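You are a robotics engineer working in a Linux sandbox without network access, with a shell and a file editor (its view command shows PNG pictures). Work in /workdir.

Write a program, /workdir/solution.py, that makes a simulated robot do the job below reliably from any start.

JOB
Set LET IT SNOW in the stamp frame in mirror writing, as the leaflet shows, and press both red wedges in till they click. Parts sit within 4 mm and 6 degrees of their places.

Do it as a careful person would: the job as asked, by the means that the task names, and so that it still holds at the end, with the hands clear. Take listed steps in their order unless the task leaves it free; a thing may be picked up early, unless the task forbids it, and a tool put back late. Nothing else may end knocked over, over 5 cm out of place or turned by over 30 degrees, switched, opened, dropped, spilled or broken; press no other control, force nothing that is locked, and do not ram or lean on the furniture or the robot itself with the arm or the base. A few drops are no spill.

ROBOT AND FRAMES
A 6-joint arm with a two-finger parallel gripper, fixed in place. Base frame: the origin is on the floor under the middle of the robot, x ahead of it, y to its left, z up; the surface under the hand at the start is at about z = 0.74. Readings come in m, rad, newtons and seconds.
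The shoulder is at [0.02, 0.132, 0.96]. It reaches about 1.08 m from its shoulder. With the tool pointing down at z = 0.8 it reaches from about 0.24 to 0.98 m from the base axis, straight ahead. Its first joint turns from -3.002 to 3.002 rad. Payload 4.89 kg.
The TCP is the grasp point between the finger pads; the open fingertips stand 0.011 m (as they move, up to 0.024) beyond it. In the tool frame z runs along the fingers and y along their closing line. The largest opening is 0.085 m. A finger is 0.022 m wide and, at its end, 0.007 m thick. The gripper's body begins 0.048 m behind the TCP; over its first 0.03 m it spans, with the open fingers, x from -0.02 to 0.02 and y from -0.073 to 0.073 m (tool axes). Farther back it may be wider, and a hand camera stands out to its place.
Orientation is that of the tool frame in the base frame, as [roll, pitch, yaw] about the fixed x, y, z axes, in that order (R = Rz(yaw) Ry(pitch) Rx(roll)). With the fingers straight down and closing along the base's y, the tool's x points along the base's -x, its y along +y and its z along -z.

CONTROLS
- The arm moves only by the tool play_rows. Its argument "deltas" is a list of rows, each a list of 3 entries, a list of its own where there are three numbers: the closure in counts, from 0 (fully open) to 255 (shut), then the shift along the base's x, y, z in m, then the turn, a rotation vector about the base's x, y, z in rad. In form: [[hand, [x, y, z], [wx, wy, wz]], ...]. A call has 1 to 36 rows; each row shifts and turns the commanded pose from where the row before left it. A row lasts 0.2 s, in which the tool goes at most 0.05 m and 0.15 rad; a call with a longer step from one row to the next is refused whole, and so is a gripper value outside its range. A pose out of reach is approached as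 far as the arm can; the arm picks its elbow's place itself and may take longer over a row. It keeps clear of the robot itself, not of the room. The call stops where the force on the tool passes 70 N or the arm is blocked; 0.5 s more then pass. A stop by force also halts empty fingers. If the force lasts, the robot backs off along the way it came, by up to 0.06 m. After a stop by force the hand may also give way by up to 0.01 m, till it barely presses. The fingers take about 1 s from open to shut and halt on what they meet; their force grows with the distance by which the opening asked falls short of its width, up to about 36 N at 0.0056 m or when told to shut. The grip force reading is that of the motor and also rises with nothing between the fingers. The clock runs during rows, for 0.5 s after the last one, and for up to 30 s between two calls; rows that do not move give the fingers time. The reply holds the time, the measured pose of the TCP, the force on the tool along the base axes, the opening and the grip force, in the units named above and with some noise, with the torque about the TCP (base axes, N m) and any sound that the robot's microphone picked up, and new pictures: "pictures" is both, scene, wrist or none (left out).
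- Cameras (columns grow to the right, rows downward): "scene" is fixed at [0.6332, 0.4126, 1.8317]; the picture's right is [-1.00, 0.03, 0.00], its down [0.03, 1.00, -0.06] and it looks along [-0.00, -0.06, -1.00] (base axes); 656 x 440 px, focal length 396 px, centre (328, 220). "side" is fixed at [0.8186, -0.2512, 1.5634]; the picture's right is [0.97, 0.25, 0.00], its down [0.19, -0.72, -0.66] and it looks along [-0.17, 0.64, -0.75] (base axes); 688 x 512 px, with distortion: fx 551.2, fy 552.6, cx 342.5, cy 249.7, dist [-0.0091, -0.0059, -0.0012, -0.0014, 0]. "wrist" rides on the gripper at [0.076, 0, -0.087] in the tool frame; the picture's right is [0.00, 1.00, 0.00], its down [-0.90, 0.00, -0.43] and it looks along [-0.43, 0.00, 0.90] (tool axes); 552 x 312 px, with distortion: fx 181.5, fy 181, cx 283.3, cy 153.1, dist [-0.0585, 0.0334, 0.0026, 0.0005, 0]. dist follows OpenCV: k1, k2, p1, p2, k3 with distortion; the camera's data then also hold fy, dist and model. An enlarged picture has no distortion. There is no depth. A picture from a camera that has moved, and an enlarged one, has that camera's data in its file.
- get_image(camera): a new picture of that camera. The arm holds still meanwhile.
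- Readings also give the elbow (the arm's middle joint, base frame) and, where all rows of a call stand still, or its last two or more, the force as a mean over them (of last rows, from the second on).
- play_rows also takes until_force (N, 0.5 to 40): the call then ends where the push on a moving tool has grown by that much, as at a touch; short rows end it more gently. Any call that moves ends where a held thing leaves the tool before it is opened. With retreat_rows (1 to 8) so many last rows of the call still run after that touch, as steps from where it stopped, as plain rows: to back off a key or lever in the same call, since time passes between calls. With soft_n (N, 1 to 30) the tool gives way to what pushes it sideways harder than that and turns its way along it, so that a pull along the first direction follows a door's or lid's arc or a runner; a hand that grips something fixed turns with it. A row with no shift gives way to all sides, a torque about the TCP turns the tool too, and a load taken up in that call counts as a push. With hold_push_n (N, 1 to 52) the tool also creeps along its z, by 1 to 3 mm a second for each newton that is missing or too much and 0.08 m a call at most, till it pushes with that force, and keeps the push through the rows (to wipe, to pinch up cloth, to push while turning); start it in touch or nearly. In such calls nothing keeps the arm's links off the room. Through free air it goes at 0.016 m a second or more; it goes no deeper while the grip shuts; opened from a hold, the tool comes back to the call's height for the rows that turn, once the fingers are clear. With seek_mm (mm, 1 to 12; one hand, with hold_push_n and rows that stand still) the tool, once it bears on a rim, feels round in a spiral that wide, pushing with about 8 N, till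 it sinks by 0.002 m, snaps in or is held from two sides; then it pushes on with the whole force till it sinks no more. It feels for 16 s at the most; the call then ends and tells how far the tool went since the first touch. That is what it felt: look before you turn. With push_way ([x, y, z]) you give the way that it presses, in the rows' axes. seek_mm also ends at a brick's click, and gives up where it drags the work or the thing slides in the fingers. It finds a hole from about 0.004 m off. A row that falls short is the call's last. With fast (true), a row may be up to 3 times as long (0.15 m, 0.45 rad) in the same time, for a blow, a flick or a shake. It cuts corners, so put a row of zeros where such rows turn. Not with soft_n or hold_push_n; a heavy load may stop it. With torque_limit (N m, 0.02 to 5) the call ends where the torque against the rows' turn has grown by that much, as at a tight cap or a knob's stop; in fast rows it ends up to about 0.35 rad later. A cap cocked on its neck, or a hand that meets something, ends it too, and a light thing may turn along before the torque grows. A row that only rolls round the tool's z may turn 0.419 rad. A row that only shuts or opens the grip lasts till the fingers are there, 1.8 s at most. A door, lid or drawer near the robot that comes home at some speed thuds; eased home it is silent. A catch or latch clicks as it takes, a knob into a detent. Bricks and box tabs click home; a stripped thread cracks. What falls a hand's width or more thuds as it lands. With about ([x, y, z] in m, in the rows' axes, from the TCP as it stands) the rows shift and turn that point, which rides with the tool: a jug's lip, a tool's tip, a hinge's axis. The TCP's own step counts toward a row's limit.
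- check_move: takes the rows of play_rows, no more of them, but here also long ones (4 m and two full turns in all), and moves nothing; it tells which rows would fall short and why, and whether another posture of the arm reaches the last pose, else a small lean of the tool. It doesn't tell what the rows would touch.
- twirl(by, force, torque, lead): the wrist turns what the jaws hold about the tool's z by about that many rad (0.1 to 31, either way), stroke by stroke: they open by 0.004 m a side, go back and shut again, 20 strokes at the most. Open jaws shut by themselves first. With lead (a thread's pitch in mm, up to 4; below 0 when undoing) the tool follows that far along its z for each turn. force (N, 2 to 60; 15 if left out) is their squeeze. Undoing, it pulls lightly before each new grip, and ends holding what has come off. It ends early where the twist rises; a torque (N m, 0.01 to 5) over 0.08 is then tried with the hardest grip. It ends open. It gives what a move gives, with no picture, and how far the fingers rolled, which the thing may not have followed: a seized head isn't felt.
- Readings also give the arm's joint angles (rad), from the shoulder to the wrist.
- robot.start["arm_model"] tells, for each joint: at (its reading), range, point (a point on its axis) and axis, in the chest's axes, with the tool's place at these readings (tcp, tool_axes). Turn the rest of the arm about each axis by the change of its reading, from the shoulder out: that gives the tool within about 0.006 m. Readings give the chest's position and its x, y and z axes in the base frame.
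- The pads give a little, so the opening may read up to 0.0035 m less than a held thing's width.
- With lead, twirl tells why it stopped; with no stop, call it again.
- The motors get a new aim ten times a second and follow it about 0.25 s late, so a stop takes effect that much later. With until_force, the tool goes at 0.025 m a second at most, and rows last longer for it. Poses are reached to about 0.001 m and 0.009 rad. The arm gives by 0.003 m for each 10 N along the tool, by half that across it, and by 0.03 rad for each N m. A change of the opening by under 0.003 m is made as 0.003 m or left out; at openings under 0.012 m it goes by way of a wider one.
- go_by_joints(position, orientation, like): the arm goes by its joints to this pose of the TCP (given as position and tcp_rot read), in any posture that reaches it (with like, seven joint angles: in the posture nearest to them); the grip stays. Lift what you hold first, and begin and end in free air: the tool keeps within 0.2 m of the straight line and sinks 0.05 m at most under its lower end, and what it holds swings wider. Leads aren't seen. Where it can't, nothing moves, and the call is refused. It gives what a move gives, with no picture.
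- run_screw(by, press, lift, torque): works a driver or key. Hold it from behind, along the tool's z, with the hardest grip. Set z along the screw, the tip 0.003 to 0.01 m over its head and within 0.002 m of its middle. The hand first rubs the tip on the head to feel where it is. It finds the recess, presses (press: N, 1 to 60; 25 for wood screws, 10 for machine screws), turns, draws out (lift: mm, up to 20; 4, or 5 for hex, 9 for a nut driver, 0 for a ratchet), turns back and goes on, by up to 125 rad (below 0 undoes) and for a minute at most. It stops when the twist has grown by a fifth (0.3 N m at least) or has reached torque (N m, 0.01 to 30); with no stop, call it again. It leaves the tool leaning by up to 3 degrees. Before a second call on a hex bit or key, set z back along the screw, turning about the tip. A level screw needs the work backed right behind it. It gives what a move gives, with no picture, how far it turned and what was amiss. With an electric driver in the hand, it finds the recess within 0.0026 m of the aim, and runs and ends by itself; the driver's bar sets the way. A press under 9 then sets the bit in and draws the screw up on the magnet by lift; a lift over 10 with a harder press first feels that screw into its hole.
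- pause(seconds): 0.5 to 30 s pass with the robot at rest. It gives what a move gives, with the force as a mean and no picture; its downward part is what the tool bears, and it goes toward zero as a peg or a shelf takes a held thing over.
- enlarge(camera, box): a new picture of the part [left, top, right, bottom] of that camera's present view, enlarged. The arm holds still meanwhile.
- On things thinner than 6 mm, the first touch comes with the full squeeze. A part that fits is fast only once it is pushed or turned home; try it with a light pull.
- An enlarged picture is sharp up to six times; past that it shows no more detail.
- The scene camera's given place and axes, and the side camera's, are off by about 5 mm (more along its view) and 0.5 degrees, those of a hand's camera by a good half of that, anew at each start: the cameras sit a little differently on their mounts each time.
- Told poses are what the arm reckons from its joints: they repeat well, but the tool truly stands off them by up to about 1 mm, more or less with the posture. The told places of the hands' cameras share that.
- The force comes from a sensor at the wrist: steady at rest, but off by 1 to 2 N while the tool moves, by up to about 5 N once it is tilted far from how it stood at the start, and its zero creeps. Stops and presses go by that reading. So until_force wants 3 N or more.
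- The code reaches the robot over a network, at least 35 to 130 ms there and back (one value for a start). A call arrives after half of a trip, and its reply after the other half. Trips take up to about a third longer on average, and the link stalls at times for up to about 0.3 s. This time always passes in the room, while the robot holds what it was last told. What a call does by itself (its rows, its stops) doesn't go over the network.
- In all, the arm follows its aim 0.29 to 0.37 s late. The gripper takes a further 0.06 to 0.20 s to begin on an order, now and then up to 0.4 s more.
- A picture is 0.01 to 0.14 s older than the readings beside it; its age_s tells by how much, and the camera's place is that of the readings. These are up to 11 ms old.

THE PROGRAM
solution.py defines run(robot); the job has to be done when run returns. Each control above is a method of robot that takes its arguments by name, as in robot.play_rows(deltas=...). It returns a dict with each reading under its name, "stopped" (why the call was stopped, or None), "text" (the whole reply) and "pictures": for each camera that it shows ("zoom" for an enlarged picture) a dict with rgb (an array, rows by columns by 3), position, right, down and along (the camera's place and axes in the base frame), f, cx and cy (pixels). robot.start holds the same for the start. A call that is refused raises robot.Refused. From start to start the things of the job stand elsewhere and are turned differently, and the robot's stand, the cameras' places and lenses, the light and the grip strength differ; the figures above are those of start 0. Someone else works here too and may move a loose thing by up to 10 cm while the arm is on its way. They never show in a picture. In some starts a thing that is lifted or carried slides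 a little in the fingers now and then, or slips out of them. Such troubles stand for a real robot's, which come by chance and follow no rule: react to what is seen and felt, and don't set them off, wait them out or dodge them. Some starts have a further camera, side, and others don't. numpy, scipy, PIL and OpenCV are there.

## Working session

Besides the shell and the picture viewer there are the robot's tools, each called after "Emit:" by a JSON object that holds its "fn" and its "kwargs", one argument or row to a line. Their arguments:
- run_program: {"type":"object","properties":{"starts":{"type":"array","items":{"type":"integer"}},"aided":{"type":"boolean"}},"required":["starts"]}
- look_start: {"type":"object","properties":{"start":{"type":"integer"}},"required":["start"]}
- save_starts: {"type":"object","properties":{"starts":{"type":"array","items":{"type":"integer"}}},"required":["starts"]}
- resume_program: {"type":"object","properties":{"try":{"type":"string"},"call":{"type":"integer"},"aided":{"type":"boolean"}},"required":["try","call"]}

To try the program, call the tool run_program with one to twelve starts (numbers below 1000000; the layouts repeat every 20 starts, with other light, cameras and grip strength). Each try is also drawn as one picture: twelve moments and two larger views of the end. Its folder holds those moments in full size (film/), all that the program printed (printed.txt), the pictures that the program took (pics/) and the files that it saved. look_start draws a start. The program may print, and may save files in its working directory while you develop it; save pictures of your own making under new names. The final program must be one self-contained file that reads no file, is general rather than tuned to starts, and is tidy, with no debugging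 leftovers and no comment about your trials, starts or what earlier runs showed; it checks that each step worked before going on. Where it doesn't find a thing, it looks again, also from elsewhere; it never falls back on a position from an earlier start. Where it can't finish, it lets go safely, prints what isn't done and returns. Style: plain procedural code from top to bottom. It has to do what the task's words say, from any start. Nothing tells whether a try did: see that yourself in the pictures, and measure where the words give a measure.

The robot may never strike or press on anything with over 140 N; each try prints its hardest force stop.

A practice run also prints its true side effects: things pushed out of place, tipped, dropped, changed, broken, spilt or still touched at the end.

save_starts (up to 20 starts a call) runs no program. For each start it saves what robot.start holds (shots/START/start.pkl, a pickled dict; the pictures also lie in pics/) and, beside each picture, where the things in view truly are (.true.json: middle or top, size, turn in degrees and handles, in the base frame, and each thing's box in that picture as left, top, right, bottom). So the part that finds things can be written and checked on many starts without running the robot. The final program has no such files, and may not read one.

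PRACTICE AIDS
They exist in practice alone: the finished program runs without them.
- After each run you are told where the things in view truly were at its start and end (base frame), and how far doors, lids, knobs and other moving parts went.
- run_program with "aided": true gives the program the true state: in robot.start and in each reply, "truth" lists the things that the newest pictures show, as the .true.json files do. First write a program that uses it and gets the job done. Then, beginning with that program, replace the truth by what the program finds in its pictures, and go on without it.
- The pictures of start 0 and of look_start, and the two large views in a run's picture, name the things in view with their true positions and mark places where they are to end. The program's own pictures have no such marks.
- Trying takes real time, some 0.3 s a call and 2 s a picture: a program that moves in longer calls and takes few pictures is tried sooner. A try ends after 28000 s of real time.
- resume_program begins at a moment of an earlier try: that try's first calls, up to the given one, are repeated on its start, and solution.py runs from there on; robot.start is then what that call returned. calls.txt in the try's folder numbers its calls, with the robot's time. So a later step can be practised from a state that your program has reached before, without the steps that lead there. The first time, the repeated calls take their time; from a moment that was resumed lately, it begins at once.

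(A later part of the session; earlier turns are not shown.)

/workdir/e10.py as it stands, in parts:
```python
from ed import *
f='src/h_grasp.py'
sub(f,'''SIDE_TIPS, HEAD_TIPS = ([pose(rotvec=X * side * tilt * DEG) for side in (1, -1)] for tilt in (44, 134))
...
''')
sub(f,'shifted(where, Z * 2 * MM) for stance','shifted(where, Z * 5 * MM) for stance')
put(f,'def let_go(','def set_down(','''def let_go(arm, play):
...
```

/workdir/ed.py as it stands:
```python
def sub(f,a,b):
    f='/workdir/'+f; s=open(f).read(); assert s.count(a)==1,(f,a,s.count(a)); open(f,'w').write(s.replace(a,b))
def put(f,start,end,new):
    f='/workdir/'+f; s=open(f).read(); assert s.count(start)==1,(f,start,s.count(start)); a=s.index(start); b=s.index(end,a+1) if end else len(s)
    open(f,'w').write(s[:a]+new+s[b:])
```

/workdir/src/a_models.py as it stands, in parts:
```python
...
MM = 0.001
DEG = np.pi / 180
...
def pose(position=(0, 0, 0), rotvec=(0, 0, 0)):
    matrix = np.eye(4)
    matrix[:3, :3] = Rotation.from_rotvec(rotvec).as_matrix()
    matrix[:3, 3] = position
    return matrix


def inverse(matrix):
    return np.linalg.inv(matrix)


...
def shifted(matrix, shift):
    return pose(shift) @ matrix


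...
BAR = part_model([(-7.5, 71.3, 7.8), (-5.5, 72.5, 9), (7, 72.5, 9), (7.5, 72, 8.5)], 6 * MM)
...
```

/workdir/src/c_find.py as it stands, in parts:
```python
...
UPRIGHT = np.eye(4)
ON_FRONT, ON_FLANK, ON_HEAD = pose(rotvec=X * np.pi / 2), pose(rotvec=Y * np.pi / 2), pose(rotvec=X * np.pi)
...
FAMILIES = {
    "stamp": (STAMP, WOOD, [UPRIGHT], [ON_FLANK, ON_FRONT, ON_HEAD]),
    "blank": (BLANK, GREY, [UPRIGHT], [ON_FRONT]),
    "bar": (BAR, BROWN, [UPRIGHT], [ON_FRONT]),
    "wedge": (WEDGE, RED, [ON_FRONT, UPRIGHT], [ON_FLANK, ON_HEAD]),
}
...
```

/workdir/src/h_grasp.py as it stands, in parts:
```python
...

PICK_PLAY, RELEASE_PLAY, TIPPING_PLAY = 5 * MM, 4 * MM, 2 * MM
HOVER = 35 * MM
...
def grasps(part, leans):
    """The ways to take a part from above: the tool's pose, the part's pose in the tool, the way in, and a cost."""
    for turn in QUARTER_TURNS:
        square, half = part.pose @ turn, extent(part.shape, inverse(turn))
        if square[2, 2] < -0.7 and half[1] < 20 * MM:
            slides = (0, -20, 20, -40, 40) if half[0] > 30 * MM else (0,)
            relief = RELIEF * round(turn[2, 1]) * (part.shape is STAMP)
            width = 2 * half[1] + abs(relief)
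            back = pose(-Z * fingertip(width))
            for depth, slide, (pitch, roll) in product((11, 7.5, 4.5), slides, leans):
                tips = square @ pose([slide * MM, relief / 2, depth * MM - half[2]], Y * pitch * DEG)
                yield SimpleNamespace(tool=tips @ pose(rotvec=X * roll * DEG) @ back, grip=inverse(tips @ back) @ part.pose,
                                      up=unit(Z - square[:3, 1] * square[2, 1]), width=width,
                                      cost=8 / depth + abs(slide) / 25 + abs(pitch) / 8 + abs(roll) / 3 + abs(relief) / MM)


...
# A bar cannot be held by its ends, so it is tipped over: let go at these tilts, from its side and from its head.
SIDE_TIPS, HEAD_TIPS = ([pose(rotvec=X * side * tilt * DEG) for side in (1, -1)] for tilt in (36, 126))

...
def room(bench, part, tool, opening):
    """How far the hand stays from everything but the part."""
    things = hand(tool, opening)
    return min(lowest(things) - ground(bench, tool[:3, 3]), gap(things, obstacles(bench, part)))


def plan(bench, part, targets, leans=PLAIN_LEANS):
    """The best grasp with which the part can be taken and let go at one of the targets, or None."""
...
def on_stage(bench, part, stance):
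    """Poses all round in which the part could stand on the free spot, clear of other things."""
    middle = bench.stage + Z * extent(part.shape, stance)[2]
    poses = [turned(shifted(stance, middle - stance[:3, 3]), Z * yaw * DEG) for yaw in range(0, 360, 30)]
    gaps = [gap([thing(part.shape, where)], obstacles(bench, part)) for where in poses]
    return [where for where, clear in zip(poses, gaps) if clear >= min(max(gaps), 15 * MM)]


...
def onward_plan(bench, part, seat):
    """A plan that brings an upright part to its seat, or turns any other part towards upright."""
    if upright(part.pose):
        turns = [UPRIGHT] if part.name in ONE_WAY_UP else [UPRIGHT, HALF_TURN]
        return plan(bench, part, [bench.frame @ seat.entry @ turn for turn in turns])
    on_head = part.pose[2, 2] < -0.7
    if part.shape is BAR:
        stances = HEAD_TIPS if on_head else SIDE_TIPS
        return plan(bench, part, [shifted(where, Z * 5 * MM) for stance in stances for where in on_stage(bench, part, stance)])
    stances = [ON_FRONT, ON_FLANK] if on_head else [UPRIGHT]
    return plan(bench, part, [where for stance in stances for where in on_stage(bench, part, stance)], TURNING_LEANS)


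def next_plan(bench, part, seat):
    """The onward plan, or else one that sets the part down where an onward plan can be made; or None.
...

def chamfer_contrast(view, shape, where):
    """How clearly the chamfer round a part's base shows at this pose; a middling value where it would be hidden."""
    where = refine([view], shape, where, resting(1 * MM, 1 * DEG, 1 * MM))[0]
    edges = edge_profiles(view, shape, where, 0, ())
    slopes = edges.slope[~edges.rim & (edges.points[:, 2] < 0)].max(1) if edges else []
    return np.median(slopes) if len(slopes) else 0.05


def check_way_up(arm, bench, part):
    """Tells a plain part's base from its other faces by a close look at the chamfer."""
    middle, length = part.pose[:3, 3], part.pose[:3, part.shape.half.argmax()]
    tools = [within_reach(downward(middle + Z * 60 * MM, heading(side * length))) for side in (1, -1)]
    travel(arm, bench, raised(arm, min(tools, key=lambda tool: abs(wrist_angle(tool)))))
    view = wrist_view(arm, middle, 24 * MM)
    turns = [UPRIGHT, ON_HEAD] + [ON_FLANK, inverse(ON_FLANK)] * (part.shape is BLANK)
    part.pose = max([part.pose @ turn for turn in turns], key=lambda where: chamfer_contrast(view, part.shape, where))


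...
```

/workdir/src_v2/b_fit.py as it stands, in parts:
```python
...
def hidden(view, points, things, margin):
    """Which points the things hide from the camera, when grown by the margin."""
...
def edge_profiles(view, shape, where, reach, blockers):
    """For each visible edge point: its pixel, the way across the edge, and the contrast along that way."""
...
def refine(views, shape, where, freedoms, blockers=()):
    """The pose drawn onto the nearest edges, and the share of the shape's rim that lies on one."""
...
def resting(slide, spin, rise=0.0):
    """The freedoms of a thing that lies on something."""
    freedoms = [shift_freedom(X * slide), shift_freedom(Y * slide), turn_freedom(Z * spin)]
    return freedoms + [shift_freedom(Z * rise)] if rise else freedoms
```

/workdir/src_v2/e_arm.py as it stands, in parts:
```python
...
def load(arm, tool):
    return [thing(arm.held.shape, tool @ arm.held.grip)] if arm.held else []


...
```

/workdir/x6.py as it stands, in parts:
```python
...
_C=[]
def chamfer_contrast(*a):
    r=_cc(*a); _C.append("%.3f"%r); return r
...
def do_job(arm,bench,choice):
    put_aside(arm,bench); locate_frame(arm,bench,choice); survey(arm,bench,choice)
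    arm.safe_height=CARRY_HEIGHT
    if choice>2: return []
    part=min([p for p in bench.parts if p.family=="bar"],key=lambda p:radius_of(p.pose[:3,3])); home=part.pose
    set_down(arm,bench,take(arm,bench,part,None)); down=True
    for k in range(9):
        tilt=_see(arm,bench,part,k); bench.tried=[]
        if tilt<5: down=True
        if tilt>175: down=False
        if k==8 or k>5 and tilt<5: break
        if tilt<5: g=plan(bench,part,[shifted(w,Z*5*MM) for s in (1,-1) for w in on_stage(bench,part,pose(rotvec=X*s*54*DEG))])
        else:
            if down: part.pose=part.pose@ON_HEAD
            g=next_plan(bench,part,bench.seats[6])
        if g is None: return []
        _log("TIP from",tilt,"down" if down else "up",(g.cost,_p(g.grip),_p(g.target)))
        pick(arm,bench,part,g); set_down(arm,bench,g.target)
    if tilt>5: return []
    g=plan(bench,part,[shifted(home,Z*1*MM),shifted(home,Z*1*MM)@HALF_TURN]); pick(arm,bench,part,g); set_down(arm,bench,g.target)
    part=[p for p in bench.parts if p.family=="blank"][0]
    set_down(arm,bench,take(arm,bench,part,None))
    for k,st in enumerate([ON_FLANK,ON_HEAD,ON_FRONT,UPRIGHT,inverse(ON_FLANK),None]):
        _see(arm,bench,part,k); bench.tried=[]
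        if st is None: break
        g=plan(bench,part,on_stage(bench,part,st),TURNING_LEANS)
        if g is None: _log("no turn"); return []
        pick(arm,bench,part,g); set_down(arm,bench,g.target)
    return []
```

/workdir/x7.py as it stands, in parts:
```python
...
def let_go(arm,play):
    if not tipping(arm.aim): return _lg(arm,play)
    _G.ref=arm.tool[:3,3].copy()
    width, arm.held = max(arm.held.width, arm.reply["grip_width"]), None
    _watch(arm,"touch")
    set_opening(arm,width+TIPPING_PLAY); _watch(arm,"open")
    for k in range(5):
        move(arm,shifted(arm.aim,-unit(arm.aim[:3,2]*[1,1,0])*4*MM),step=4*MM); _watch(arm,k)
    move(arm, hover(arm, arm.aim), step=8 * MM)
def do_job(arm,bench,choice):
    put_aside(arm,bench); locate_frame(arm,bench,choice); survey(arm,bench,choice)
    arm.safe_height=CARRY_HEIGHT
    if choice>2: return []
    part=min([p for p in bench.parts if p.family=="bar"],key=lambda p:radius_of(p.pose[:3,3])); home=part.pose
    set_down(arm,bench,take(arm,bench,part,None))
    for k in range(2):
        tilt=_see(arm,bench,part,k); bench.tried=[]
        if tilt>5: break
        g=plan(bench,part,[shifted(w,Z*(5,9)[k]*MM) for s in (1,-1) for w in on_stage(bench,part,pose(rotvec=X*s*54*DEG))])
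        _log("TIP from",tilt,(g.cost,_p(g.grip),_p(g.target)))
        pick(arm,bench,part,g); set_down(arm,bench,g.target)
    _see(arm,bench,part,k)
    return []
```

```bash
cd /workdir && python3 - <<'EOF'
from ed import *
f='src/h_grasp.py'
put(f,'def chamfer_contrast(','def check_way_up(','''def chamfer_contrast(view, shape, where):
    """How clearly the chamfer round a part's base shows at this pose; a middling value where it would be hidden."""
    where = refine([view], shape, where, resting(1 * MM, 1 * DEG, 1 * MM))[0]
    edges = edge_profiles(view, shape, where, 0, ())
    slopes = edges.slope[~edges.rim & (edges.points[:, 2] < 0)].max(1) if edges else []
    return np.percentile(slopes, 30) if len(slopes) else 0.04 if shape is BAR else 0.017


''')
sub(f,'(11, 7.5, 4.5)','(11, 7.5, 6, 4.5)')
sub(f,'for tilt in (36, 126))','for tilt in (44, 127))')
sub(f,'shifted(where, Z * 5 * MM) for stance','shifted(where, Z * (3.6 if on_head else 2) * MM) for stance')
sub('x6.py','shifted(w,Z*5*MM) for s in (1,-1) for w in on_stage(bench,part,pose(rotvec=X*s*54*DEG))','shifted(w,Z*4.3*MM) for s in (1,-1) for w in on_stage(bench,part,pose(rotvec=X*s*53*DEG))')
EOF
cat > t13.py <<'EOF'
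exec(open('/workdir/dev.py').read())
bench,a=pickle.load(open('/workdir/runs/024_start57/state5.pkl','rb'))
for s in bench.seats: s.shape=FAMILIES[s.family][0]
for p in bench.parts: p.shape=FAMILIES[p.family][0]
seat=bench.seats[6]; seat.filled=None
for st in (ON_FRONT,ON_HEAD,UPRIGHT):
    part=SimpleNamespace(name='bar',family='bar',shape=BAR,pose=pose([.48,.28,.7485])@st)
    t=time.time(); p=next_plan(bench,part,seat) if st is not UPRIGHT else plan(bench,part,[shifted(w,Z*4.3*MM) for s in (1,-1) for w in on_stage(bench,part,pose(rotvec=X*s*53*DEG))])
    print(p and (8/p.cost,p.target[2,:3],room(bench,part,p.target@inverse(p.grip),p.width+RELEASE_PLAY)),time.time()-t)
EOF
python3 t13.py
```

```text
(7.5, array([0.   , 0.695, 0.719]), np.float64(0.0023798253984440576)) 2.2710139751434326
(6.0, array([ 0.   , -0.799, -0.602]), np.float64(0.00039281054710416097)) 4.554062128067017
(7.5, array([0.   , 0.799, 0.602]), np.float64(0.0001900880123760773)) 4.433427333831787
```

```bash
cd /workdir && sed -i 's/4.3\*MM/3.9*MM/' x6.py t13.py && python3 t13.py && python3 - <<'EOF'
s=open('/workdir/x7.py').read()
open('/workdir/x8.py','w').write(s[:s.index('def do_job')].replace('range(5)','range(2)').replace('*4*MM),step=4*MM','*(4,16)[k]*MM),step=4*MM'))
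EOF
python3 build.py src/z_run.py dbg.py x6.py x8.py
```

```text
(7.5, array([0.   , 0.695, 0.719]), np.float64(0.0023798253984440576)) 2.361419677734375
(6.0, array([ 0.   , -0.799, -0.602]), np.float64(0.00039281054710416097)) 4.701722860336304
(6.0, array([0.   , 0.799, 0.602]), np.float64(0.0006928105471041279)) 4.625591278076172
```

Emit:
{"fn": "run_program", "kwargs": {
  "starts": [6,3],
  "aided": true
}}

```text
start 6: the program ran to its end; ended at 476 s after 356 calls; force stops 0; side effects: none; picture: runs/040_start6/film.png
truly, at the start (base frame, m): stamp frame middle [0.638, 0.502, 0.749], turned -49.0 degrees; letter l stamp middle [0.523, 0.586, 0.754], turned 166.0 degrees; letter e stamp middle [0.843, 0.232, 0.759], turned 169.0 degrees; letter t stamp middle [0.375, 0.643, 0.759], turned 131.0 degrees; blank spacer middle [0.705, 0.251, 0.757], turned 58.0 degrees; letter i stamp middle [0.744, 0.318, 0.759], turned -54.0 degrees; letter t stamp middle [0.31, 0.678, 0.759], turned -48.0 degrees; snowflake stamp middle [0.445, 0.612, 0.759], turned -123.0 degrees; letter s stamp middle [0.784, 0.221, 0.759], turned -46.0 degrees; letter n stamp middle [0.368, 0.566, 0.759], turned -23.0 degrees; letter o stamp middle [0.736, 0.368, 0.759], turned -41.0 degrees; letter w stamp middle [0.371, 0.743, 0.759], turned 72.0 degrees; snowflake stamp middle [0.689, 0.338, 0.759], turned 161.0 degrees; spacing bar middle [0.453, 0.748, 0.752], turned -45.0 degrees; spacing bar middle [0.85, 0.351, 0.752], turned -45.0 degrees; locking wedge middle [0.55, 0.681, 0.753], turned 97.0 degrees
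truly, at the end (base frame, m): stamp frame middle [0.638, 0.502, 0.749], turned -49.0 degrees; letter l stamp middle [0.523, 0.586, 0.754], turned 166.0 degrees; letter e stamp middle [0.843, 0.232, 0.759], turned 169.0 degrees; letter t stamp middle [0.375, 0.643, 0.759], turned 131.0 degrees; blank spacer middle [0.705, 0.251, 0.757], turned 58.0 degrees; letter i stamp middle [0.744, 0.318, 0.759], turned -54.0 degrees; letter t stamp middle [0.31, 0.678, 0.759], turned -48.0 degrees; snowflake stamp middle [0.445, 0.612, 0.759], turned -123.0 degrees; letter s stamp middle [0.784, 0.221, 0.759], turned -46.0 degrees; letter n stamp middle [0.368, 0.566, 0.759], turned -23.0 degrees; letter o stamp middle [0.736, 0.368, 0.759], turned -41.0 degrees; letter w stamp middle [0.371, 0.743, 0.759], turned 72.0 degrees; snowflake stamp middle [0.689, 0.338, 0.759], turned 161.0 degrees; spacing bar middle [0.486, 0.459, 0.747], turned 180.0 degrees; spacing bar middle [0.85, 0.351, 0.752], turned -45.0 degrees; locking wedge middle [0.55, 0.681, 0.753], turned 97.0 degrees
Setback: odd.
Not done: the L is not in its place; the E is not in its place; the T is not in its place; the blank is not in its place; the I is not in its place; the T is not in its place; the bar is not in its place; the snowflake is not in its place; the S is not in its place; the N is not in its place; the O is not in its place; the W is not in its place; the snowflake is not in its place; the bar is not in its place; the wedge is not in its place; the wedge is not in its place; a wedge has not clicked; a wedge has not clicked.

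start 3: the program ran to its end; ended at 361 s after 243 calls; force stops 0; side effects: none; picture: runs/040_start3/film.png
truly, at the start (base frame, m): stamp frame middle [0.623, 0.393, 0.749], turned 133.0 degrees; letter l stamp middle [0.393, 0.494, 0.759], turned 46.0 degrees; letter e stamp middle [0.842, 0.148, 0.759], turned -34.0 degrees; letter t stamp middle [0.309, 0.581, 0.759], turned 45.0 degrees; blank spacer middle [0.697, 0.14, 0.757], turned 138.0 degrees; letter i stamp middle [0.806, 0.113, 0.759], turned -131.0 degrees; letter t stamp middle [0.29, 0.487, 0.759], turned 125.0 degrees; snowflake stamp middle [0.43, 0.464, 0.759], turned -131.0 degrees; letter s stamp middle [0.788, 0.045, 0.759], turned 96.0 degrees; letter n stamp middle [0.351, 0.424, 0.759], turned -130.0 degrees; letter o stamp middle [0.7, 0.215, 0.759], turned 89.0 degrees; letter w stamp middle [0.368, 0.537, 0.759], turned -128.0 degrees; snowflake stamp middle [0.771, 0.218, 0.759], turned 128.0 degrees; spacing bar middle [0.432, 0.586, 0.752], turned -49.0 degrees; spacing bar middle [0.843, 0.233, 0.752], turned -37.0 degrees; locking wedge middle [0.475, 0.482, 0.753], turned 76.0 degrees
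truly, at the end (base frame, m): stamp frame middle [0.623, 0.393, 0.749], turned 133.0 degrees; letter l stamp middle [0.393, 0.494, 0.759], turned 46.0 degrees; letter e stamp middle [0.842, 0.148, 0.759], turned -34.0 degrees; letter t stamp middle [0.309, 0.581, 0.759], turned 45.0 degrees; blank spacer middle [0.697, 0.14, 0.757], turned 138.0 degrees; letter i stamp middle [0.806, 0.113, 0.759], turned -131.0 degrees; letter t stamp middle [0.29, 0.487, 0.759], turned 125.0 degrees; snowflake stamp middle [0.43, 0.464, 0.759], turned -131.0 degrees; letter s stamp middle [0.788, 0.045, 0.759], turned 96.0 degrees; letter n stamp middle [0.351, 0.424, 0.759], turned -130.0 degrees; letter o stamp middle [0.7, 0.215, 0.759], turned 89.0 degrees; letter w stamp middle [0.368, 0.537, 0.759], turned -128.0 degrees; snowflake stamp middle [0.771, 0.218, 0.759], turned 128.0 degrees; spacing bar middle [0.471, 0.298, 0.747], turned -149.0 degrees; spacing bar middle [0.843, 0.233, 0.752], turned -37.0 degrees; locking wedge middle [0.475, 0.482, 0.753], turned 76.0 degrees
Not done: the L is not in its place; the E is not in its place; the T is not in its place; the blank is not in its place; the I is not in its place; the T is not in its place; the bar is not in its place; the snowflake is not in its place; the S is not in its place; the N is not in its place; the O is not in its place; the W is not in its place; the snowflake is not in its place; the bar is not in its place; the wedge is not in its place; the wedge is not in its place; a wedge has not clicked; a wedge has not clicked.
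```

```bash
cd /workdir && for s in 6 3; do echo == $s; grep -E "SEEN|TIP|!!|ODD|NO PLAN|no turn|Error|WATCH" runs/040_start$s/trace.txt | cut -c1-130; done
```

```text
== 6
 103.3 SEEN bar 0 #44 0.98 tilt 0 thinks 0 same 0.040 0.015
 103.3 TIP from 0 down (1.3333333333333333, '[0.0 0.0 26.1 | 180.0 0.0 -0.0]', '[478.9 364.4 755.7 | -53.0 0.0 -150.0]')
 123.9   WATCH touch #46 tilt 53 out -20.0 z 12.0 tip out -17.5 z 13.8 w 18.1 [1.4, 0.3, 1.5]
 125.2   WATCH open #47 tilt 40 out -21.8 z 11.0 tip out -17.6 z 14.6 w 20.0 [0.3, 1.6, 4.4]
 126.4   WATCH 0 #48 tilt 50 out -19.6 z 11.0 tip out -13.8 z 14.6 w 20.0 [1.4, 2.3, 5.2]
 128.2   WATCH 1 #49 tilt 90 out -9.3 z 9.0 tip out 2.6 z 13.9 w 20.0 [0.9, 2.1, 3.2]
 135.9 SEEN bar 1 #51 0.96 tilt 90 thinks 90 CHANGED 0.012 0.041
 135.9 TIP from 90 down (1.0666666666666667, '[0.0 -0.0 26.1 | -90.0 0.0 0.0]', '[478.9 364.4 753.7 | 44.0 0.0 -150.0]')
 154.4   WATCH touch #53 tilt 136 out -17.7 z 11.0 tip out -15.9 z 13.9 w 15.3 [0.7, 0.9, 1.0]
 155.7   WATCH open #54 tilt 139 out -17.7 z 11.0 tip out -15.9 z 14.0 w 17.2 [0.7, 0.7, 1.1]
 156.9   WATCH 0 #55 tilt 145 out -15.5 z 11.0 tip out -12.7 z 13.8 w 16.8 [0.9, 0.8, 1.4]
 158.7   WATCH 1 #56 tilt 145 out -15.5 z 11.0 tip out 3.8 z 13.6 w 16.8 [0.8, 0.9, 1.1]
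 164.9 ODD {'name': 'spacing bar', 'centre': [0.48, 0.362, 0.751], 'size': [0.145, 0.018, 0.015], 'yaw': -150.0, 'tilt': 145, 'foo
 217.0 SEEN bar 0 #95 0.98 tilt 180 thinks 180 same 0.075 0.040
 217.0 TIP from 180 up (1.3333333333333333, '[0.0 -0.0 26.1 | -0.0 0.0 0.0]', '[485.1 449.3 755.4 | 127.0 0.0 180.0]')
 236.1   WATCH touch #97 tilt 127 out -21.6 z 12.0 tip out -17.6 z 14.7 w 18.1 [0.8, 0.3, 1.9]
 237.4   WATCH open #98 tilt 180 out -32.6 z 7.0 tip out -17.6 z 14.9 w 20.0 [0.5, 0.8, 2.5]
 238.4   WATCH 0 #99 tilt 180 out -32.6 z 7.0 tip out -14.1 z 15.0 w 20.0 [0.6, 0.8, 2.2]
 240.1   WATCH 1 #100 tilt 180 out -32.6 z 7.0 tip out 2.0 z 15.2 w 20.0 [0.7, 0.6, 1.6]
 248.8 SEEN bar 1 #102 0.99 tilt 180 thinks 180 same 0.086 0.040
 248.8 TIP from 180 up (1.3333333333333333, '[0.0 -0.0 26.1 | 0.0 0.0 -0.0]', '[485.1 449.3 755.4 | 127.0 0.0 180.0]')
 268.3   WATCH touch #104 tilt 127 out -21.4 z 11.0 tip out -17.6 z 14.3 w 18.1 [1.6, 0.2, 2.8]
 269.6   WATCH open #105 tilt 126 out -21.4 z 11.0 tip out -17.7 z 14.7 w 19.6 [0.8, 1.0, 3.7]
 270.8   WATCH 0 #106 tilt 114 out -18.4 z 11.0 tip out -13.4 z 14.5 w 19.6 [0.7, 1.4, 3.7]
 272.5   WATCH 1 #107 tilt 90 out -13.4 z 9.0 tip out 2.6 z 14.3 w 19.6 [1.9, 1.5, 4.3]
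 281.0 SEEN bar 2 #109 0.98 tilt 90 thinks 90 same 0.097 0.013
 281.0 TIP from 90 up (1.0666666666666667, '[0.0 0.0 26.1 | -90.0 0.0 0.0]', '[485.1 449.3 753.7 | 44.0 0.0 -90.0]')
 300.1   WATCH touch #111 tilt 44 out -18.9 z 11.0 tip out -15.8 z 14.0 w 14.8 [1.8, 1.4, 0.8]
 301.5   WATCH open #112 tilt 40 out -17.9 z 11.0 tip out -15.8 z 14.0 w 17.2 [1.7, 1.2, 0.2]
 302.6   WATCH 0 #113 tilt 33 out -15.9 z 11.0 tip out -12.4 z 14.2 w 16.8 [1.4, 1.1, 0.0]
 304.4   WATCH 1 #114 tilt 0 out -12.9 z 8.0 tip out 3.9 z 14.2 w 16.8 [0.8, 1.3, 0.1]
 313.6 SEEN bar 3 #116 0.98 tilt 0 thinks 0 same 0.040 0.012
 313.6 TIP from 0 down (1.3333333333333333, '[0.0 0.0 26.1 | -180.0 0.0 0.0]', '[485.1 449.3 755.7 | -53.0 0.0 180.0]')
 334.2   WATCH touch #118 tilt 53 out -22.0 z 11.0 tip out -17.6 z 14.3 w 18.1 [0.7, 0.3, 2.6]
 335.6   WATCH open #119 tilt 52 out -22.0 z 11.0 tip out -17.7 z 14.7 w 19.6 [0.7, 1.5, 3.3]
 336.7   WATCH 0 #120 tilt 60 out -19.0 z 11.0 tip out -13.7 z 14.3 w 19.6 [0.5, 1.5, 3.2]
 338.4   WATCH 1 #121 tilt 90 out -13.0 z 9.0 tip out 2.7 z 14.8 w 19.6 [1.1, 1.0, 3.6]
 346.9 SEEN bar 4 #123 0.94 tilt 90 thinks 90 CHANGED 0.010 0.031
 346.9 TIP from 90 down (1.0666666666666667, '[0.0 0.0 26.1 | -90.0 0.0 0.0]', '[485.1 449.3 753.7 | 44.0 0.0 -90.0]')
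 365.9   WATCH touch #125 tilt 136 out -18.7 z 11.0 tip out -15.9 z 14.3 w 14.8 [1.5, 1.2, 0.4]
 367.4   WATCH open #126 tilt 140 out -17.7 z 11.0 tip out -16.0 z 14.3 w 17.2 [1.3, 1.3, -0.4]
 368.6   WATCH 0 #127 tilt 148 out -15.7 z 11.0 tip out -11.6 z 14.5 w 16.8 [1.1, 1.0, -0.1]
 370.4   WATCH 1 #128 tilt 180 out -12.7 z 7.0 tip out 4.1 z 14.4 w 16.8 [1.2, 0.8, -0.3]
 379.5 SEEN bar 5 #130 0.98 tilt 180 thinks 180 same 0.054 0.040
 379.5 TIP from 180 up (1.3333333333333333, '[0.0 0.0 26.1 | 0.0 0.0 0.0]', '[485.1 449.3 755.4 | 127.0 0.0 180.0]')
 399.2   WATCH touch #132 tilt 127 out -19.9 z 12.0 tip out -17.6 z 13.9 w 18.1 [1.3, 0.4, 2.4]
 400.6   WATCH open #133 tilt 141 out -22.9 z 11.0 tip out -17.5 z 14.6 w 20.0 [1.1, 1.6, 4.8]
 401.7   WATCH 0 #134 tilt 180 out -28.9 z 7.0 tip out -13.8 z 13.7 w 20.0 [0.8, 1.0, 3.2]
 403.3   WATCH 1 #135 tilt 180 out -28.9 z 7.0 tip out 1.7 z 13.9 w 20.0 [1.1, 0.9, 3.1]
 411.5 SEEN bar 6 #137 0.99 tilt 180 thinks 180 same 0.079 0.040
 411.5 TIP from 180 up (1.3333333333333333, '[0.0 0.0 26.1 | -0.0 0.0 0.0]', '[485.1 449.3 755.4 | 127.0 0.0 180.0]')
 429.9   WATCH touch #139 tilt 127 out -20.1 z 12.0 tip out -17.6 z 13.9 w 18.1 [1.2, 0.1, 1.7]
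 431.2   WATCH open #140 tilt 180 out -29.1 z 7.0 tip out -17.7 z 14.4 w 19.6 [0.7, 1.5, 3.1]
 432.4   WATCH 0 #141 tilt 180 out -29.1 z 7.0 tip out -13.5 z 14.3 w 19.6 [0.6, 1.7, 3.6]
 434.3   WATCH 1 #142 tilt 180 out -29.1 z 7.0 tip out 2.9 z 13.7 w 20.0 [1.6, 1.6, 3.9]
 442.6 SEEN bar 7 #144 0.99 tilt 180 thinks 180 same 0.075 0.040
 442.6 TIP from 180 up (1.3333333333333333, '[0.0 0.0 26.1 | 0.0 0.0 0.0]', '[485.1 449.3 755.4 | 127.0 0.0 180.0]')
 460.7   WATCH touch #146 tilt 127 out -20.0 z 12.0 tip out -17.6 z 13.8 w 18.1 [1.0, 0.3, 1.7]
 462.0   WATCH open #147 tilt 180 out -29.0 z 7.0 tip out -17.6 z 14.2 w 19.6 [1.0, 1.2, 3.5]
 463.2   WATCH 0 #148 tilt 180 out -29.0 z 7.0 tip out -13.3 z 14.3 w 19.6 [1.0, 1.7, 3.5]
 464.9   WATCH 1 #149 tilt 180 out -29.0 z 7.0 tip out 2.8 z 14.7 w 19.6 [0.8, 0.6, 4.4]
 473.4 SEEN bar 8 #151 0.98 tilt 180 thinks 180 same 0.083 0.040
== 3
  98.7 SEEN bar 0 #30 0.93 tilt 0 thinks 0 same 0.040 0.016
  98.7 TIP from 0 down (1.3333333333333333, '[0.0 -0.0 26.1 | -180.0 0.0 0.0]', '[476.1 290.3 755.6 | -53.0 0.0 -150.0]')
 119.4   WATCH touch #32 tilt 53 out -20.6 z 11.0 tip out -17.5 z 13.6 w 17.8 [-0.3, 0.1, 1.5]
 120.8   WATCH open #33 tilt 45 out -21.4 z 11.0 tip out -17.8 z 14.0 w 19.6 [-1.2, 0.6, 3.5]
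 122.1   WATCH 0 #34 tilt 56 out -19.2 z 11.0 tip out -13.6 z 13.8 w 19.6 [-1.5, 1.1, 3.4]
 123.9   WATCH 1 #35 tilt 90 out -13.4 z 9.0 tip out 2.3 z 14.0 w 19.6 [-1.8, 0.7, 3.6]
 131.8 SEEN bar 1 #37 0.78 tilt 90 thinks 90 CHANGED 0.011 0.045
 131.8 TIP from 90 down (1.0666666666666667, '[-0.0 -0.0 26.1 | -90.0 0.0 0.0]', '[476.1 290.3 753.6 | 44.0 0.0 -150.0]')
 151.0   WATCH touch #39 tilt 136 out -18.1 z 11.0 tip out -15.8 z 13.5 w 14.7 [-0.3, 0.1, 2.1]
 152.4   WATCH open #40 tilt 139 out -18.1 z 11.0 tip out -15.8 z 13.5 w 16.8 [-0.5, 0.0, 1.9]
 153.6   WATCH 0 #41 tilt 148 out -15.8 z 11.0 tip out -11.3 z 13.8 w 16.8 [-0.2, -0.1, 1.4]
 155.4   WATCH 1 #42 tilt 180 out -13.1 z 7.0 tip out 3.9 z 13.6 w 16.8 [-0.2, 0.5, 1.1]
 163.3 SEEN bar 2 #44 0.98 tilt 180 thinks 180 same 0.075 0.040
 163.3 TIP from 180 up (1.3333333333333333, '[0.0 -0.0 26.1 | 0.0 0.0 0.0]', '[476.1 290.3 755.3 | 127.0 0.0 -150.0]')
 184.3   WATCH touch #46 tilt 127 out -21.0 z 12.0 tip out -17.6 z 13.9 w 17.8 [-0.2, 0.2, 2.1]
 185.7   WATCH open #47 tilt 137 out -23.3 z 11.0 tip out -17.6 z 14.4 w 19.6 [-0.5, 1.0, 3.6]
 187.0   WATCH 0 #48 tilt 128 out -21.0 z 11.0 tip out -14.1 z 14.5 w 19.9 [-0.2, 0.5, 5.3]
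 188.8   WATCH 1 #49 tilt 90 out -12.5 z 9.0 tip out 2.6 z 14.4 w 19.6 [-0.8, 1.1, 3.4]
 196.7 SEEN bar 3 #51 0.97 tilt 90 thinks 90 same 0.028 0.011
 196.7 TIP from 90 up (1.0666666666666667, '[-0.0 0.0 26.1 | -90.0 0.0 0.0]', '[476.1 290.3 753.6 | 44.0 0.0 -150.0]')
 215.7   WATCH touch #53 tilt 43 out -18.9 z 11.0 tip out -15.9 z 13.5 w 14.7 [-0.1, 0.0, 1.5]
 217.1   WATCH open #54 tilt 40 out -18.1 z 11.0 tip out -15.9 z 13.5 w 16.8 [-0.2, 0.7, 1.5]
 218.3   WATCH 0 #55 tilt 32 out -16.7 z 11.0 tip out -12.4 z 13.7 w 16.8 [-0.8, 0.6, 1.5]
 220.2   WATCH 1 #56 tilt 0 out -13.1 z 8.0 tip out 3.4 z 13.4 w 16.8 [-0.6, 0.6, 1.5]
 228.0 SEEN bar 4 #58 0.94 tilt 0 thinks 0 same 0.040 0.017
 228.0 TIP from 0 down (1.3333333333333333, '[0.0 0.0 26.1 | -180.0 0.0 0.0]', '[476.1 290.3 755.6 | -53.0 0.0 -150.0]')
 248.8   WATCH touch #60 tilt 53 out -22.0 z 11.0 tip out -17.5 z 13.7 w 17.8 [0.1, -0.3, 2.1]
 250.2   WATCH open #61 tilt 51 out -22.0 z 11.0 tip out -17.5 z 14.1 w 19.6 [-0.5, 0.3, 4.3]
 251.5   WATCH 0 #62 tilt 58 out -19.8 z 11.0 tip out -14.2 z 14.2 w 19.6 [-1.2, 0.9, 3.1]
 253.3   WATCH 1 #63 tilt 90 out -13.9 z 9.0 tip out 2.3 z 13.5 w 19.6 [-1.1, 0.9, 3.3]
 261.1 SEEN bar 5 #65 0.95 tilt 90 thinks 90 CHANGED 0.012 0.042
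 261.1 TIP from 90 down (1.0666666666666667, '[0.0 -0.0 26.1 | -90.0 0.0 0.0]', '[476.1 290.3 753.6 | 44.0 0.0 -150.0]')
 279.9   WATCH touch #67 tilt 136 out -19.1 z 11.0 tip out -15.9 z 14.4 w 14.7 [-0.2, -0.3, 2.5]
 281.3   WATCH open #68 tilt 139 out -18.2 z 11.0 tip out -15.9 z 14.4 w 16.8 [-0.4, 0.1, 1.8]
 282.6   WATCH 0 #69 tilt 146 out -16.9 z 11.0 tip out -12.8 z 14.1 w 16.8 [0.1, 0.2, 1.1]
 284.4   WATCH 1 #70 tilt 180 out -11.1 z 7.0 tip out 4.1 z 14.5 w 16.8 [-0.6, 0.0, 1.4]
 292.1 SEEN bar 6 #72 0.99 tilt 180 thinks 180 same 0.090 0.040
 292.1 TIP from 180 up (1.3333333333333333, '[0.0 -0.0 26.1 | 0.0 0.0 0.0]', '[476.1 290.3 755.3 | 127.0 0.0 -150.0]')
 313.0   WATCH touch #74 tilt 127 out -20.7 z 12.0 tip out -17.6 z 13.8 w 17.8 [-0.3, 0.2, 1.7]
 314.4   WATCH open #75 tilt 180 out -31.5 z 7.0 tip out -18.2 z 14.3 w 19.6 [-0.5, 0.1, 4.2]
 315.6   WATCH 0 #76 tilt 180 out -31.5 z 7.0 tip out -14.5 z 14.2 w 19.6 [-1.0, 0.7, 3.2]
 317.5   WATCH 1 #77 tilt 180 out -31.5 z 7.0 tip out 1.6 z 14.0 w 19.9 [-0.8, 1.0, 3.0]
 325.1 SEEN bar 7 #79 0.90 tilt 180 thinks 180 same 0.081 0.040
 325.1 TIP from 180 up (1.3333333333333333, '[0.0 -0.0 26.1 | -0.0 0.0 -0.0]', '[476.1 290.3 755.3 | 127.0 0.0 -150.0]')
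 346.2   WATCH touch #81 tilt 127 out -21.2 z 12.0 tip out -17.6 z 14.1 w 17.8 [0.0, 0.3, 1.7]
 347.6   WATCH open #82 tilt 180 out -29.8 z 7.0 tip out -17.8 z 14.5 w 19.6 [-0.9, 0.8, 3.3]
 349.0   WATCH 0 #83 tilt 180 out -29.8 z 7.0 tip out -13.9 z 14.1 w 19.6 [-0.9, 0.7, 3.0]
 350.8   WATCH 1 #84 tilt 180 out -29.8 z 7.0 tip out 2.2 z 13.9 w 19.6 [-1.0, 1.2, 3.2]
 358.7 SEEN bar 8 #86 0.86 tilt 180 thinks 180 same 0.080 0.040
```

```bash
cd /workdir && python3 - <<'EOF'
from ed import *
f='src/h_grasp.py'
sub(f,'0.04 if shape is BAR','0.033 if shape is BAR')
sub(f,'for tilt in (44, 127))','for tilt in (44, 131))')
sub(f,'(3.6 if on_head else 2)','2.1')
sub(f,'5 * MM, 4 * MM, 2 * MM','5 * MM, 4 * MM, 1.3 * MM')
EOF
sed -i 's/3.9\*MM/2.5*MM/; s/X\*s\*53\*DEG/X*s*49*DEG/' x6.py t13.py && python3 t13.py
```

```text
(11.0, array([0.   , 0.695, 0.719]), np.float64(4.8521101837506464e-05)) 1.5902466773986816
(6.0, array([ 0.   , -0.755, -0.656]), np.float64(0.00040034110836228987)) 3.136746644973755
(6.0, array([0.   , 0.755, 0.656]), np.float64(0.0008003411083622458)) 3.111575126647949
```

```bash
cd /workdir && sed -i 's/Z \* 2.1 \* MM/Z * 2 * MM/' src/h_grasp.py && sed -i 's/2.5\*MM/2.3*MM/' x6.py t13.py && python3 t13.py && python3 build.py src/z_run.py dbg.py x6.py x8.py
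```

```text
(7.5, array([0.   , 0.695, 0.719]), np.float64(0.0023798253984440576)) 1.5602014064788818
(6.0, array([ 0.   , -0.755, -0.656]), np.float64(0.0003003411083623009)) 3.1273155212402344
(6.0, array([0.   , 0.755, 0.656]), np.float64(0.0006003411083622678)) 3.1900229454040527
```

Emit:
{"fn": "run_program", "kwargs": {
  "starts": [3,11],
  "aided": true
}}

```text
start 3: the program ran to its end; ended at 351 s after 243 calls; force stops 0; side effects: none; picture: runs/041_start3/film.png
truly, at the start (base frame, m): stamp frame middle [0.623, 0.393, 0.749], turned 133.0 degrees; letter l stamp middle [0.393, 0.494, 0.759], turned 46.0 degrees; letter e stamp middle [0.842, 0.148, 0.759], turned -34.0 degrees; letter t stamp middle [0.309, 0.581, 0.759], turned 45.0 degrees; blank spacer middle [0.697, 0.14, 0.757], turned 138.0 degrees; letter i stamp middle [0.806, 0.113, 0.759], turned -131.0 degrees; letter t stamp middle [0.29, 0.487, 0.759], turned 125.0 degrees; snowflake stamp middle [0.43, 0.464, 0.759], turned -131.0 degrees; letter s stamp middle [0.788, 0.045, 0.759], turned 96.0 degrees; letter n stamp middle [0.351, 0.424, 0.759], turned -130.0 degrees; letter o stamp middle [0.7, 0.215, 0.759], turned 89.0 degrees; letter w stamp middle [0.368, 0.537, 0.759], turned -128.0 degrees; snowflake stamp middle [0.771, 0.218, 0.759], turned 128.0 degrees; spacing bar middle [0.432, 0.586, 0.752], turned -49.0 degrees; spacing bar middle [0.843, 0.233, 0.752], turned -37.0 degrees; locking wedge middle [0.475, 0.482, 0.753], turned 76.0 degrees
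truly, at the end (base frame, m): stamp frame middle [0.623, 0.393, 0.749], turned 133.0 degrees; letter l stamp middle [0.393, 0.494, 0.759], turned 46.0 degrees; letter e stamp middle [0.842, 0.148, 0.759], turned -34.0 degrees; letter t stamp middle [0.309, 0.581, 0.759], turned 45.0 degrees; blank spacer middle [0.697, 0.14, 0.757], turned 138.0 degrees; letter i stamp middle [0.806, 0.113, 0.759], turned -131.0 degrees; letter t stamp middle [0.29, 0.487, 0.759], turned 125.0 degrees; snowflake stamp middle [0.43, 0.464, 0.759], turned -131.0 degrees; letter s stamp middle [0.788, 0.045, 0.759], turned 96.0 degrees; letter n stamp middle [0.351, 0.424, 0.759], turned -130.0 degrees; letter o stamp middle [0.7, 0.215, 0.759], turned 89.0 degrees; letter w stamp middle [0.368, 0.537, 0.759], turned -128.0 degrees; snowflake stamp middle [0.771, 0.218, 0.759], turned 128.0 degrees; spacing bar middle [0.474, 0.295, 0.747], turned -149.0 degrees; spacing bar middle [0.843, 0.233, 0.752], turned -37.0 degrees; locking wedge middle [0.475, 0.482, 0.753], turned 76.0 degrees
Not done: the L is not in its place; the E is not in its place; the T is not in its place; the blank is not in its place; the I is not in its place; the T is not in its place; the bar is not in its place; the snowflake is not in its place; the S is not in its place; the N is not in its place; the O is not in its place; the W is not in its place; the snowflake is not in its place; the bar is not in its place; the wedge is not in its place; the wedge is not in its place; a wedge has not clicked; a wedge has not clicked.

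start 11: the program ran to its end; ended at 349 s after 243 calls; force stops 0; side effects: none; picture: runs/041_start11/film.png
truly, at the start (base frame, m): stamp frame middle [0.597, -0.217, 0.749], turned -92.0 degrees; letter l stamp middle [0.528, 0.047, 0.759], turned 1.0 degrees; letter e stamp middle [0.618, -0.573, 0.759], turned -33.0 degrees; letter t stamp middle [0.672, -0.082, 0.754], turned 87.0 degrees; blank spacer middle [0.505, -0.478, 0.757], turned -11.0 degrees; letter i stamp middle [0.647, -0.451, 0.759], turned 100.0 degrees; letter t stamp middle [0.577, 0.061, 0.759], turned -153.0 degrees; snowflake stamp middle [0.646, -0.011, 0.759], turned 4.0 degrees; letter s stamp middle [0.594, -0.442, 0.759], turned 105.0 degrees; letter n stamp middle [0.517, 0.147, 0.759], turned 49.0 degrees; letter o stamp middle [0.676, -0.337, 0.754], turned -135.0 degrees; letter w stamp middle [0.535, 0.004, 0.759], turned -91.0 degrees; snowflake stamp middle [0.576, -0.394, 0.759], turned 56.0 degrees; spacing bar middle [0.693, 0.084, 0.752], turned -90.0 degrees; spacing bar middle [0.699, -0.503, 0.752], turned -90.0 degrees; locking wedge middle [0.7, -0.021, 0.753], turned -141.0 degrees
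truly, at the end (base frame, m): stamp frame middle [0.597, -0.217, 0.749], turned -92.0 degrees; letter l stamp middle [0.528, 0.047, 0.759], turned 1.0 degrees; letter e stamp middle [0.618, -0.573, 0.759], turned -33.0 degrees; letter t stamp middle [0.672, -0.082, 0.754], turned 87.0 degrees; blank spacer middle [0.505, -0.478, 0.757], turned -11.0 degrees; letter i stamp middle [0.647, -0.451, 0.759], turned 100.0 degrees; letter t stamp middle [0.577, 0.061, 0.759], turned -153.0 degrees; snowflake stamp middle [0.646, -0.011, 0.759], turned 4.0 degrees; letter s stamp middle [0.594, -0.442, 0.759], turned 105.0 degrees; letter n stamp middle [0.517, 0.147, 0.759], turned 49.0 degrees; letter o stamp middle [0.676, -0.337, 0.754], turned -135.0 degrees; letter w stamp middle [0.535, 0.004, 0.759], turned -91.0 degrees; snowflake stamp middle [0.576, -0.394, 0.759], turned 56.0 degrees; spacing bar middle [0.43, -0.224, 0.747], turned -31.0 degrees; spacing bar middle [0.699, -0.503, 0.752], turned -90.0 degrees; locking wedge middle [0.7, -0.021, 0.753], turned -141.0 degrees
Not done: the L is not in its place; the E is not in its place; the T is not in its place; the blank is not in its place; the I is not in its place; the T is not in its place; the bar is not in its place; the snowflake is not in its place; the S is not in its place; the N is not in its place; the O is not in its place; the W is not in its place; the snowflake is not in its place; the bar is not in its place; the wedge is not in its place; the wedge is not in its place; a wedge has not clicked; a wedge has not clicked.
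```

```bash
cd /workdir && for s in 3 11; do echo == $s; grep -E "SEEN|!!|ODD|NO PLAN|no turn|Error|WATCH" runs/041_start$s/trace.txt | awk '/WATCH/{printf "%s:%s/%s/w%s ",$3,$6,$8,$17; next}{print "\n" substr($0,1,110)}' | grep .; done
```

```text
== 3
  93.8 SEEN bar 0 #30 0.98 tilt 0 thinks 0 same 0.033 0.017
touch:49/-18.9/w17.8 open:51/-18.9/w18.9 0:60/-16.7/w18.9 1:90/-10.8/w18.9 
 125.8 SEEN bar 1 #37 0.92 tilt 90 thinks 90 CHANGED 0.013 0.038
touch:136/-19.0/w14.7 open:138/-19.0/w16.1 0:146/-16.8/w16.1 1:180/-14.5/w16.1 
 156.5 SEEN bar 2 #44 0.98 tilt 180 thinks 180 same 0.074 0.033
touch:131/-19.2/w17.8 open:180/-27.8/w18.9 0:180/-27.8/w18.9 1:180/-27.8/w18.9 
 188.1 SEEN bar 3 #51 0.88 tilt 180 thinks 180 same 0.076 0.033
touch:131/-19.5/w17.8 open:180/-28.5/w18.9 0:180/-28.5/w18.9 1:180/-28.5/w18.9 
 220.2 SEEN bar 4 #58 0.90 tilt 180 thinks 180 same 0.081 0.033
touch:132/-19.3/w17.8 open:180/-28.7/w18.9 0:180/-28.7/w18.9 1:180/-28.7/w18.9 
 251.8 SEEN bar 5 #65 0.89 tilt 180 thinks 180 same 0.084 0.033
touch:131/-20.3/w17.8 open:180/-29.7/w18.9 0:180/-29.7/w18.9 1:180/-29.7/w18.9 
 283.9 SEEN bar 6 #72 0.87 tilt 180 thinks 180 same 0.091 0.033
touch:131/-20.4/w17.8 open:180/-26.3/w18.9 0:180/-26.3/w18.9 1:180/-26.3/w18.9 
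 315.7 SEEN bar 7 #79 0.86 tilt 180 thinks 180 same 0.079 0.033
touch:131/-19.8/w17.8 open:180/-25.1/w18.9 0:180/-25.1/w18.9 1:180/-25.1/w18.9 
 348.3 SEEN bar 8 #86 0.81 tilt 180 thinks 180 same 0.077 0.033
== 11
  84.5 SEEN bar 0 #30 0.95 tilt 0 thinks 0 same 0.033 0.011
touch:49/-19.4/w18.0 open:51/-19.4/w18.7 0:60/-17.2/w18.7 1:90/-11.4/w18.7 
 117.6 SEEN bar 1 #37 0.94 tilt 90 thinks 90 CHANGED 0.011 0.026
touch:136/-18.9/w14.7 open:138/-18.9/w16.0 0:147/-16.7/w16.0 1:180/-12.2/w16.0 
 149.4 SEEN bar 2 #44 0.90 tilt 180 thinks 180 same 0.077 0.033
touch:131/-19.5/w18.0 open:180/-27.5/w18.7 0:180/-27.5/w18.7 1:180/-27.5/w18.7 
 182.0 SEEN bar 3 #51 0.91 tilt 180 thinks 180 same 0.076 0.033
touch:131/-19.6/w18.0 open:180/-22.3/w18.7 0:180/-22.3/w18.7 1:180/-22.3/w18.7 
 214.7 SEEN bar 4 #58 0.95 tilt 180 thinks 180 same 0.073 0.033
touch:131/-19.1/w18.0 open:180/-26.3/w18.7 0:180/-26.3/w18.7 1:180/-26.3/w18.7 
 247.4 SEEN bar 5 #65 0.97 tilt 180 thinks 180 same 0.082 0.033
touch:131/-19.2/w18.0 open:180/-23.7/w18.7 0:180/-23.7/w18.7 1:180/-23.7/w18.7 
 279.7 SEEN bar 6 #72 0.96 tilt 180 thinks 180 same 0.075 0.033
touch:131/-19.8/w18.0 open:180/-27.0/w18.7 0:180/-27.0/w18.7 1:180/-27.0/w18.7 
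 312.4 SEEN bar 7 #79 0.97 tilt 180 thinks 180 same 0.078 0.033
touch:131/-19.6/w18.0 open:180/-28.2/w18.7 0:180/-28.2/w18.7 1:180/-28.2/w18.7 
 345.5 SEEN bar 8 #86 0.97 tilt 180 thinks 180 same 0.077 0.033
```

```bash
cd /workdir && sed -i 's/for tilt in (44, 131))/for tilt in (44, 125))/; s/Z \* 2 \* MM) for stance/Z * (4.3 if on_head else 2) * MM) for stance/' src/h_grasp.py && python3 t13.py && python3 build.py src/z_run.py dbg.py x6.py x8.py
```

```text
(7.5, array([0.   , 0.695, 0.719]), np.float64(0.0023798253984440576)) 1.5962517261505127
(6.0, array([ 0.   , -0.819, -0.574]), np.float64(0.00034444820351042793)) 3.1785686016082764
(6.0, array([0.   , 0.755, 0.656]), np.float64(0.0006003411083622678)) 3.160175323486328
```

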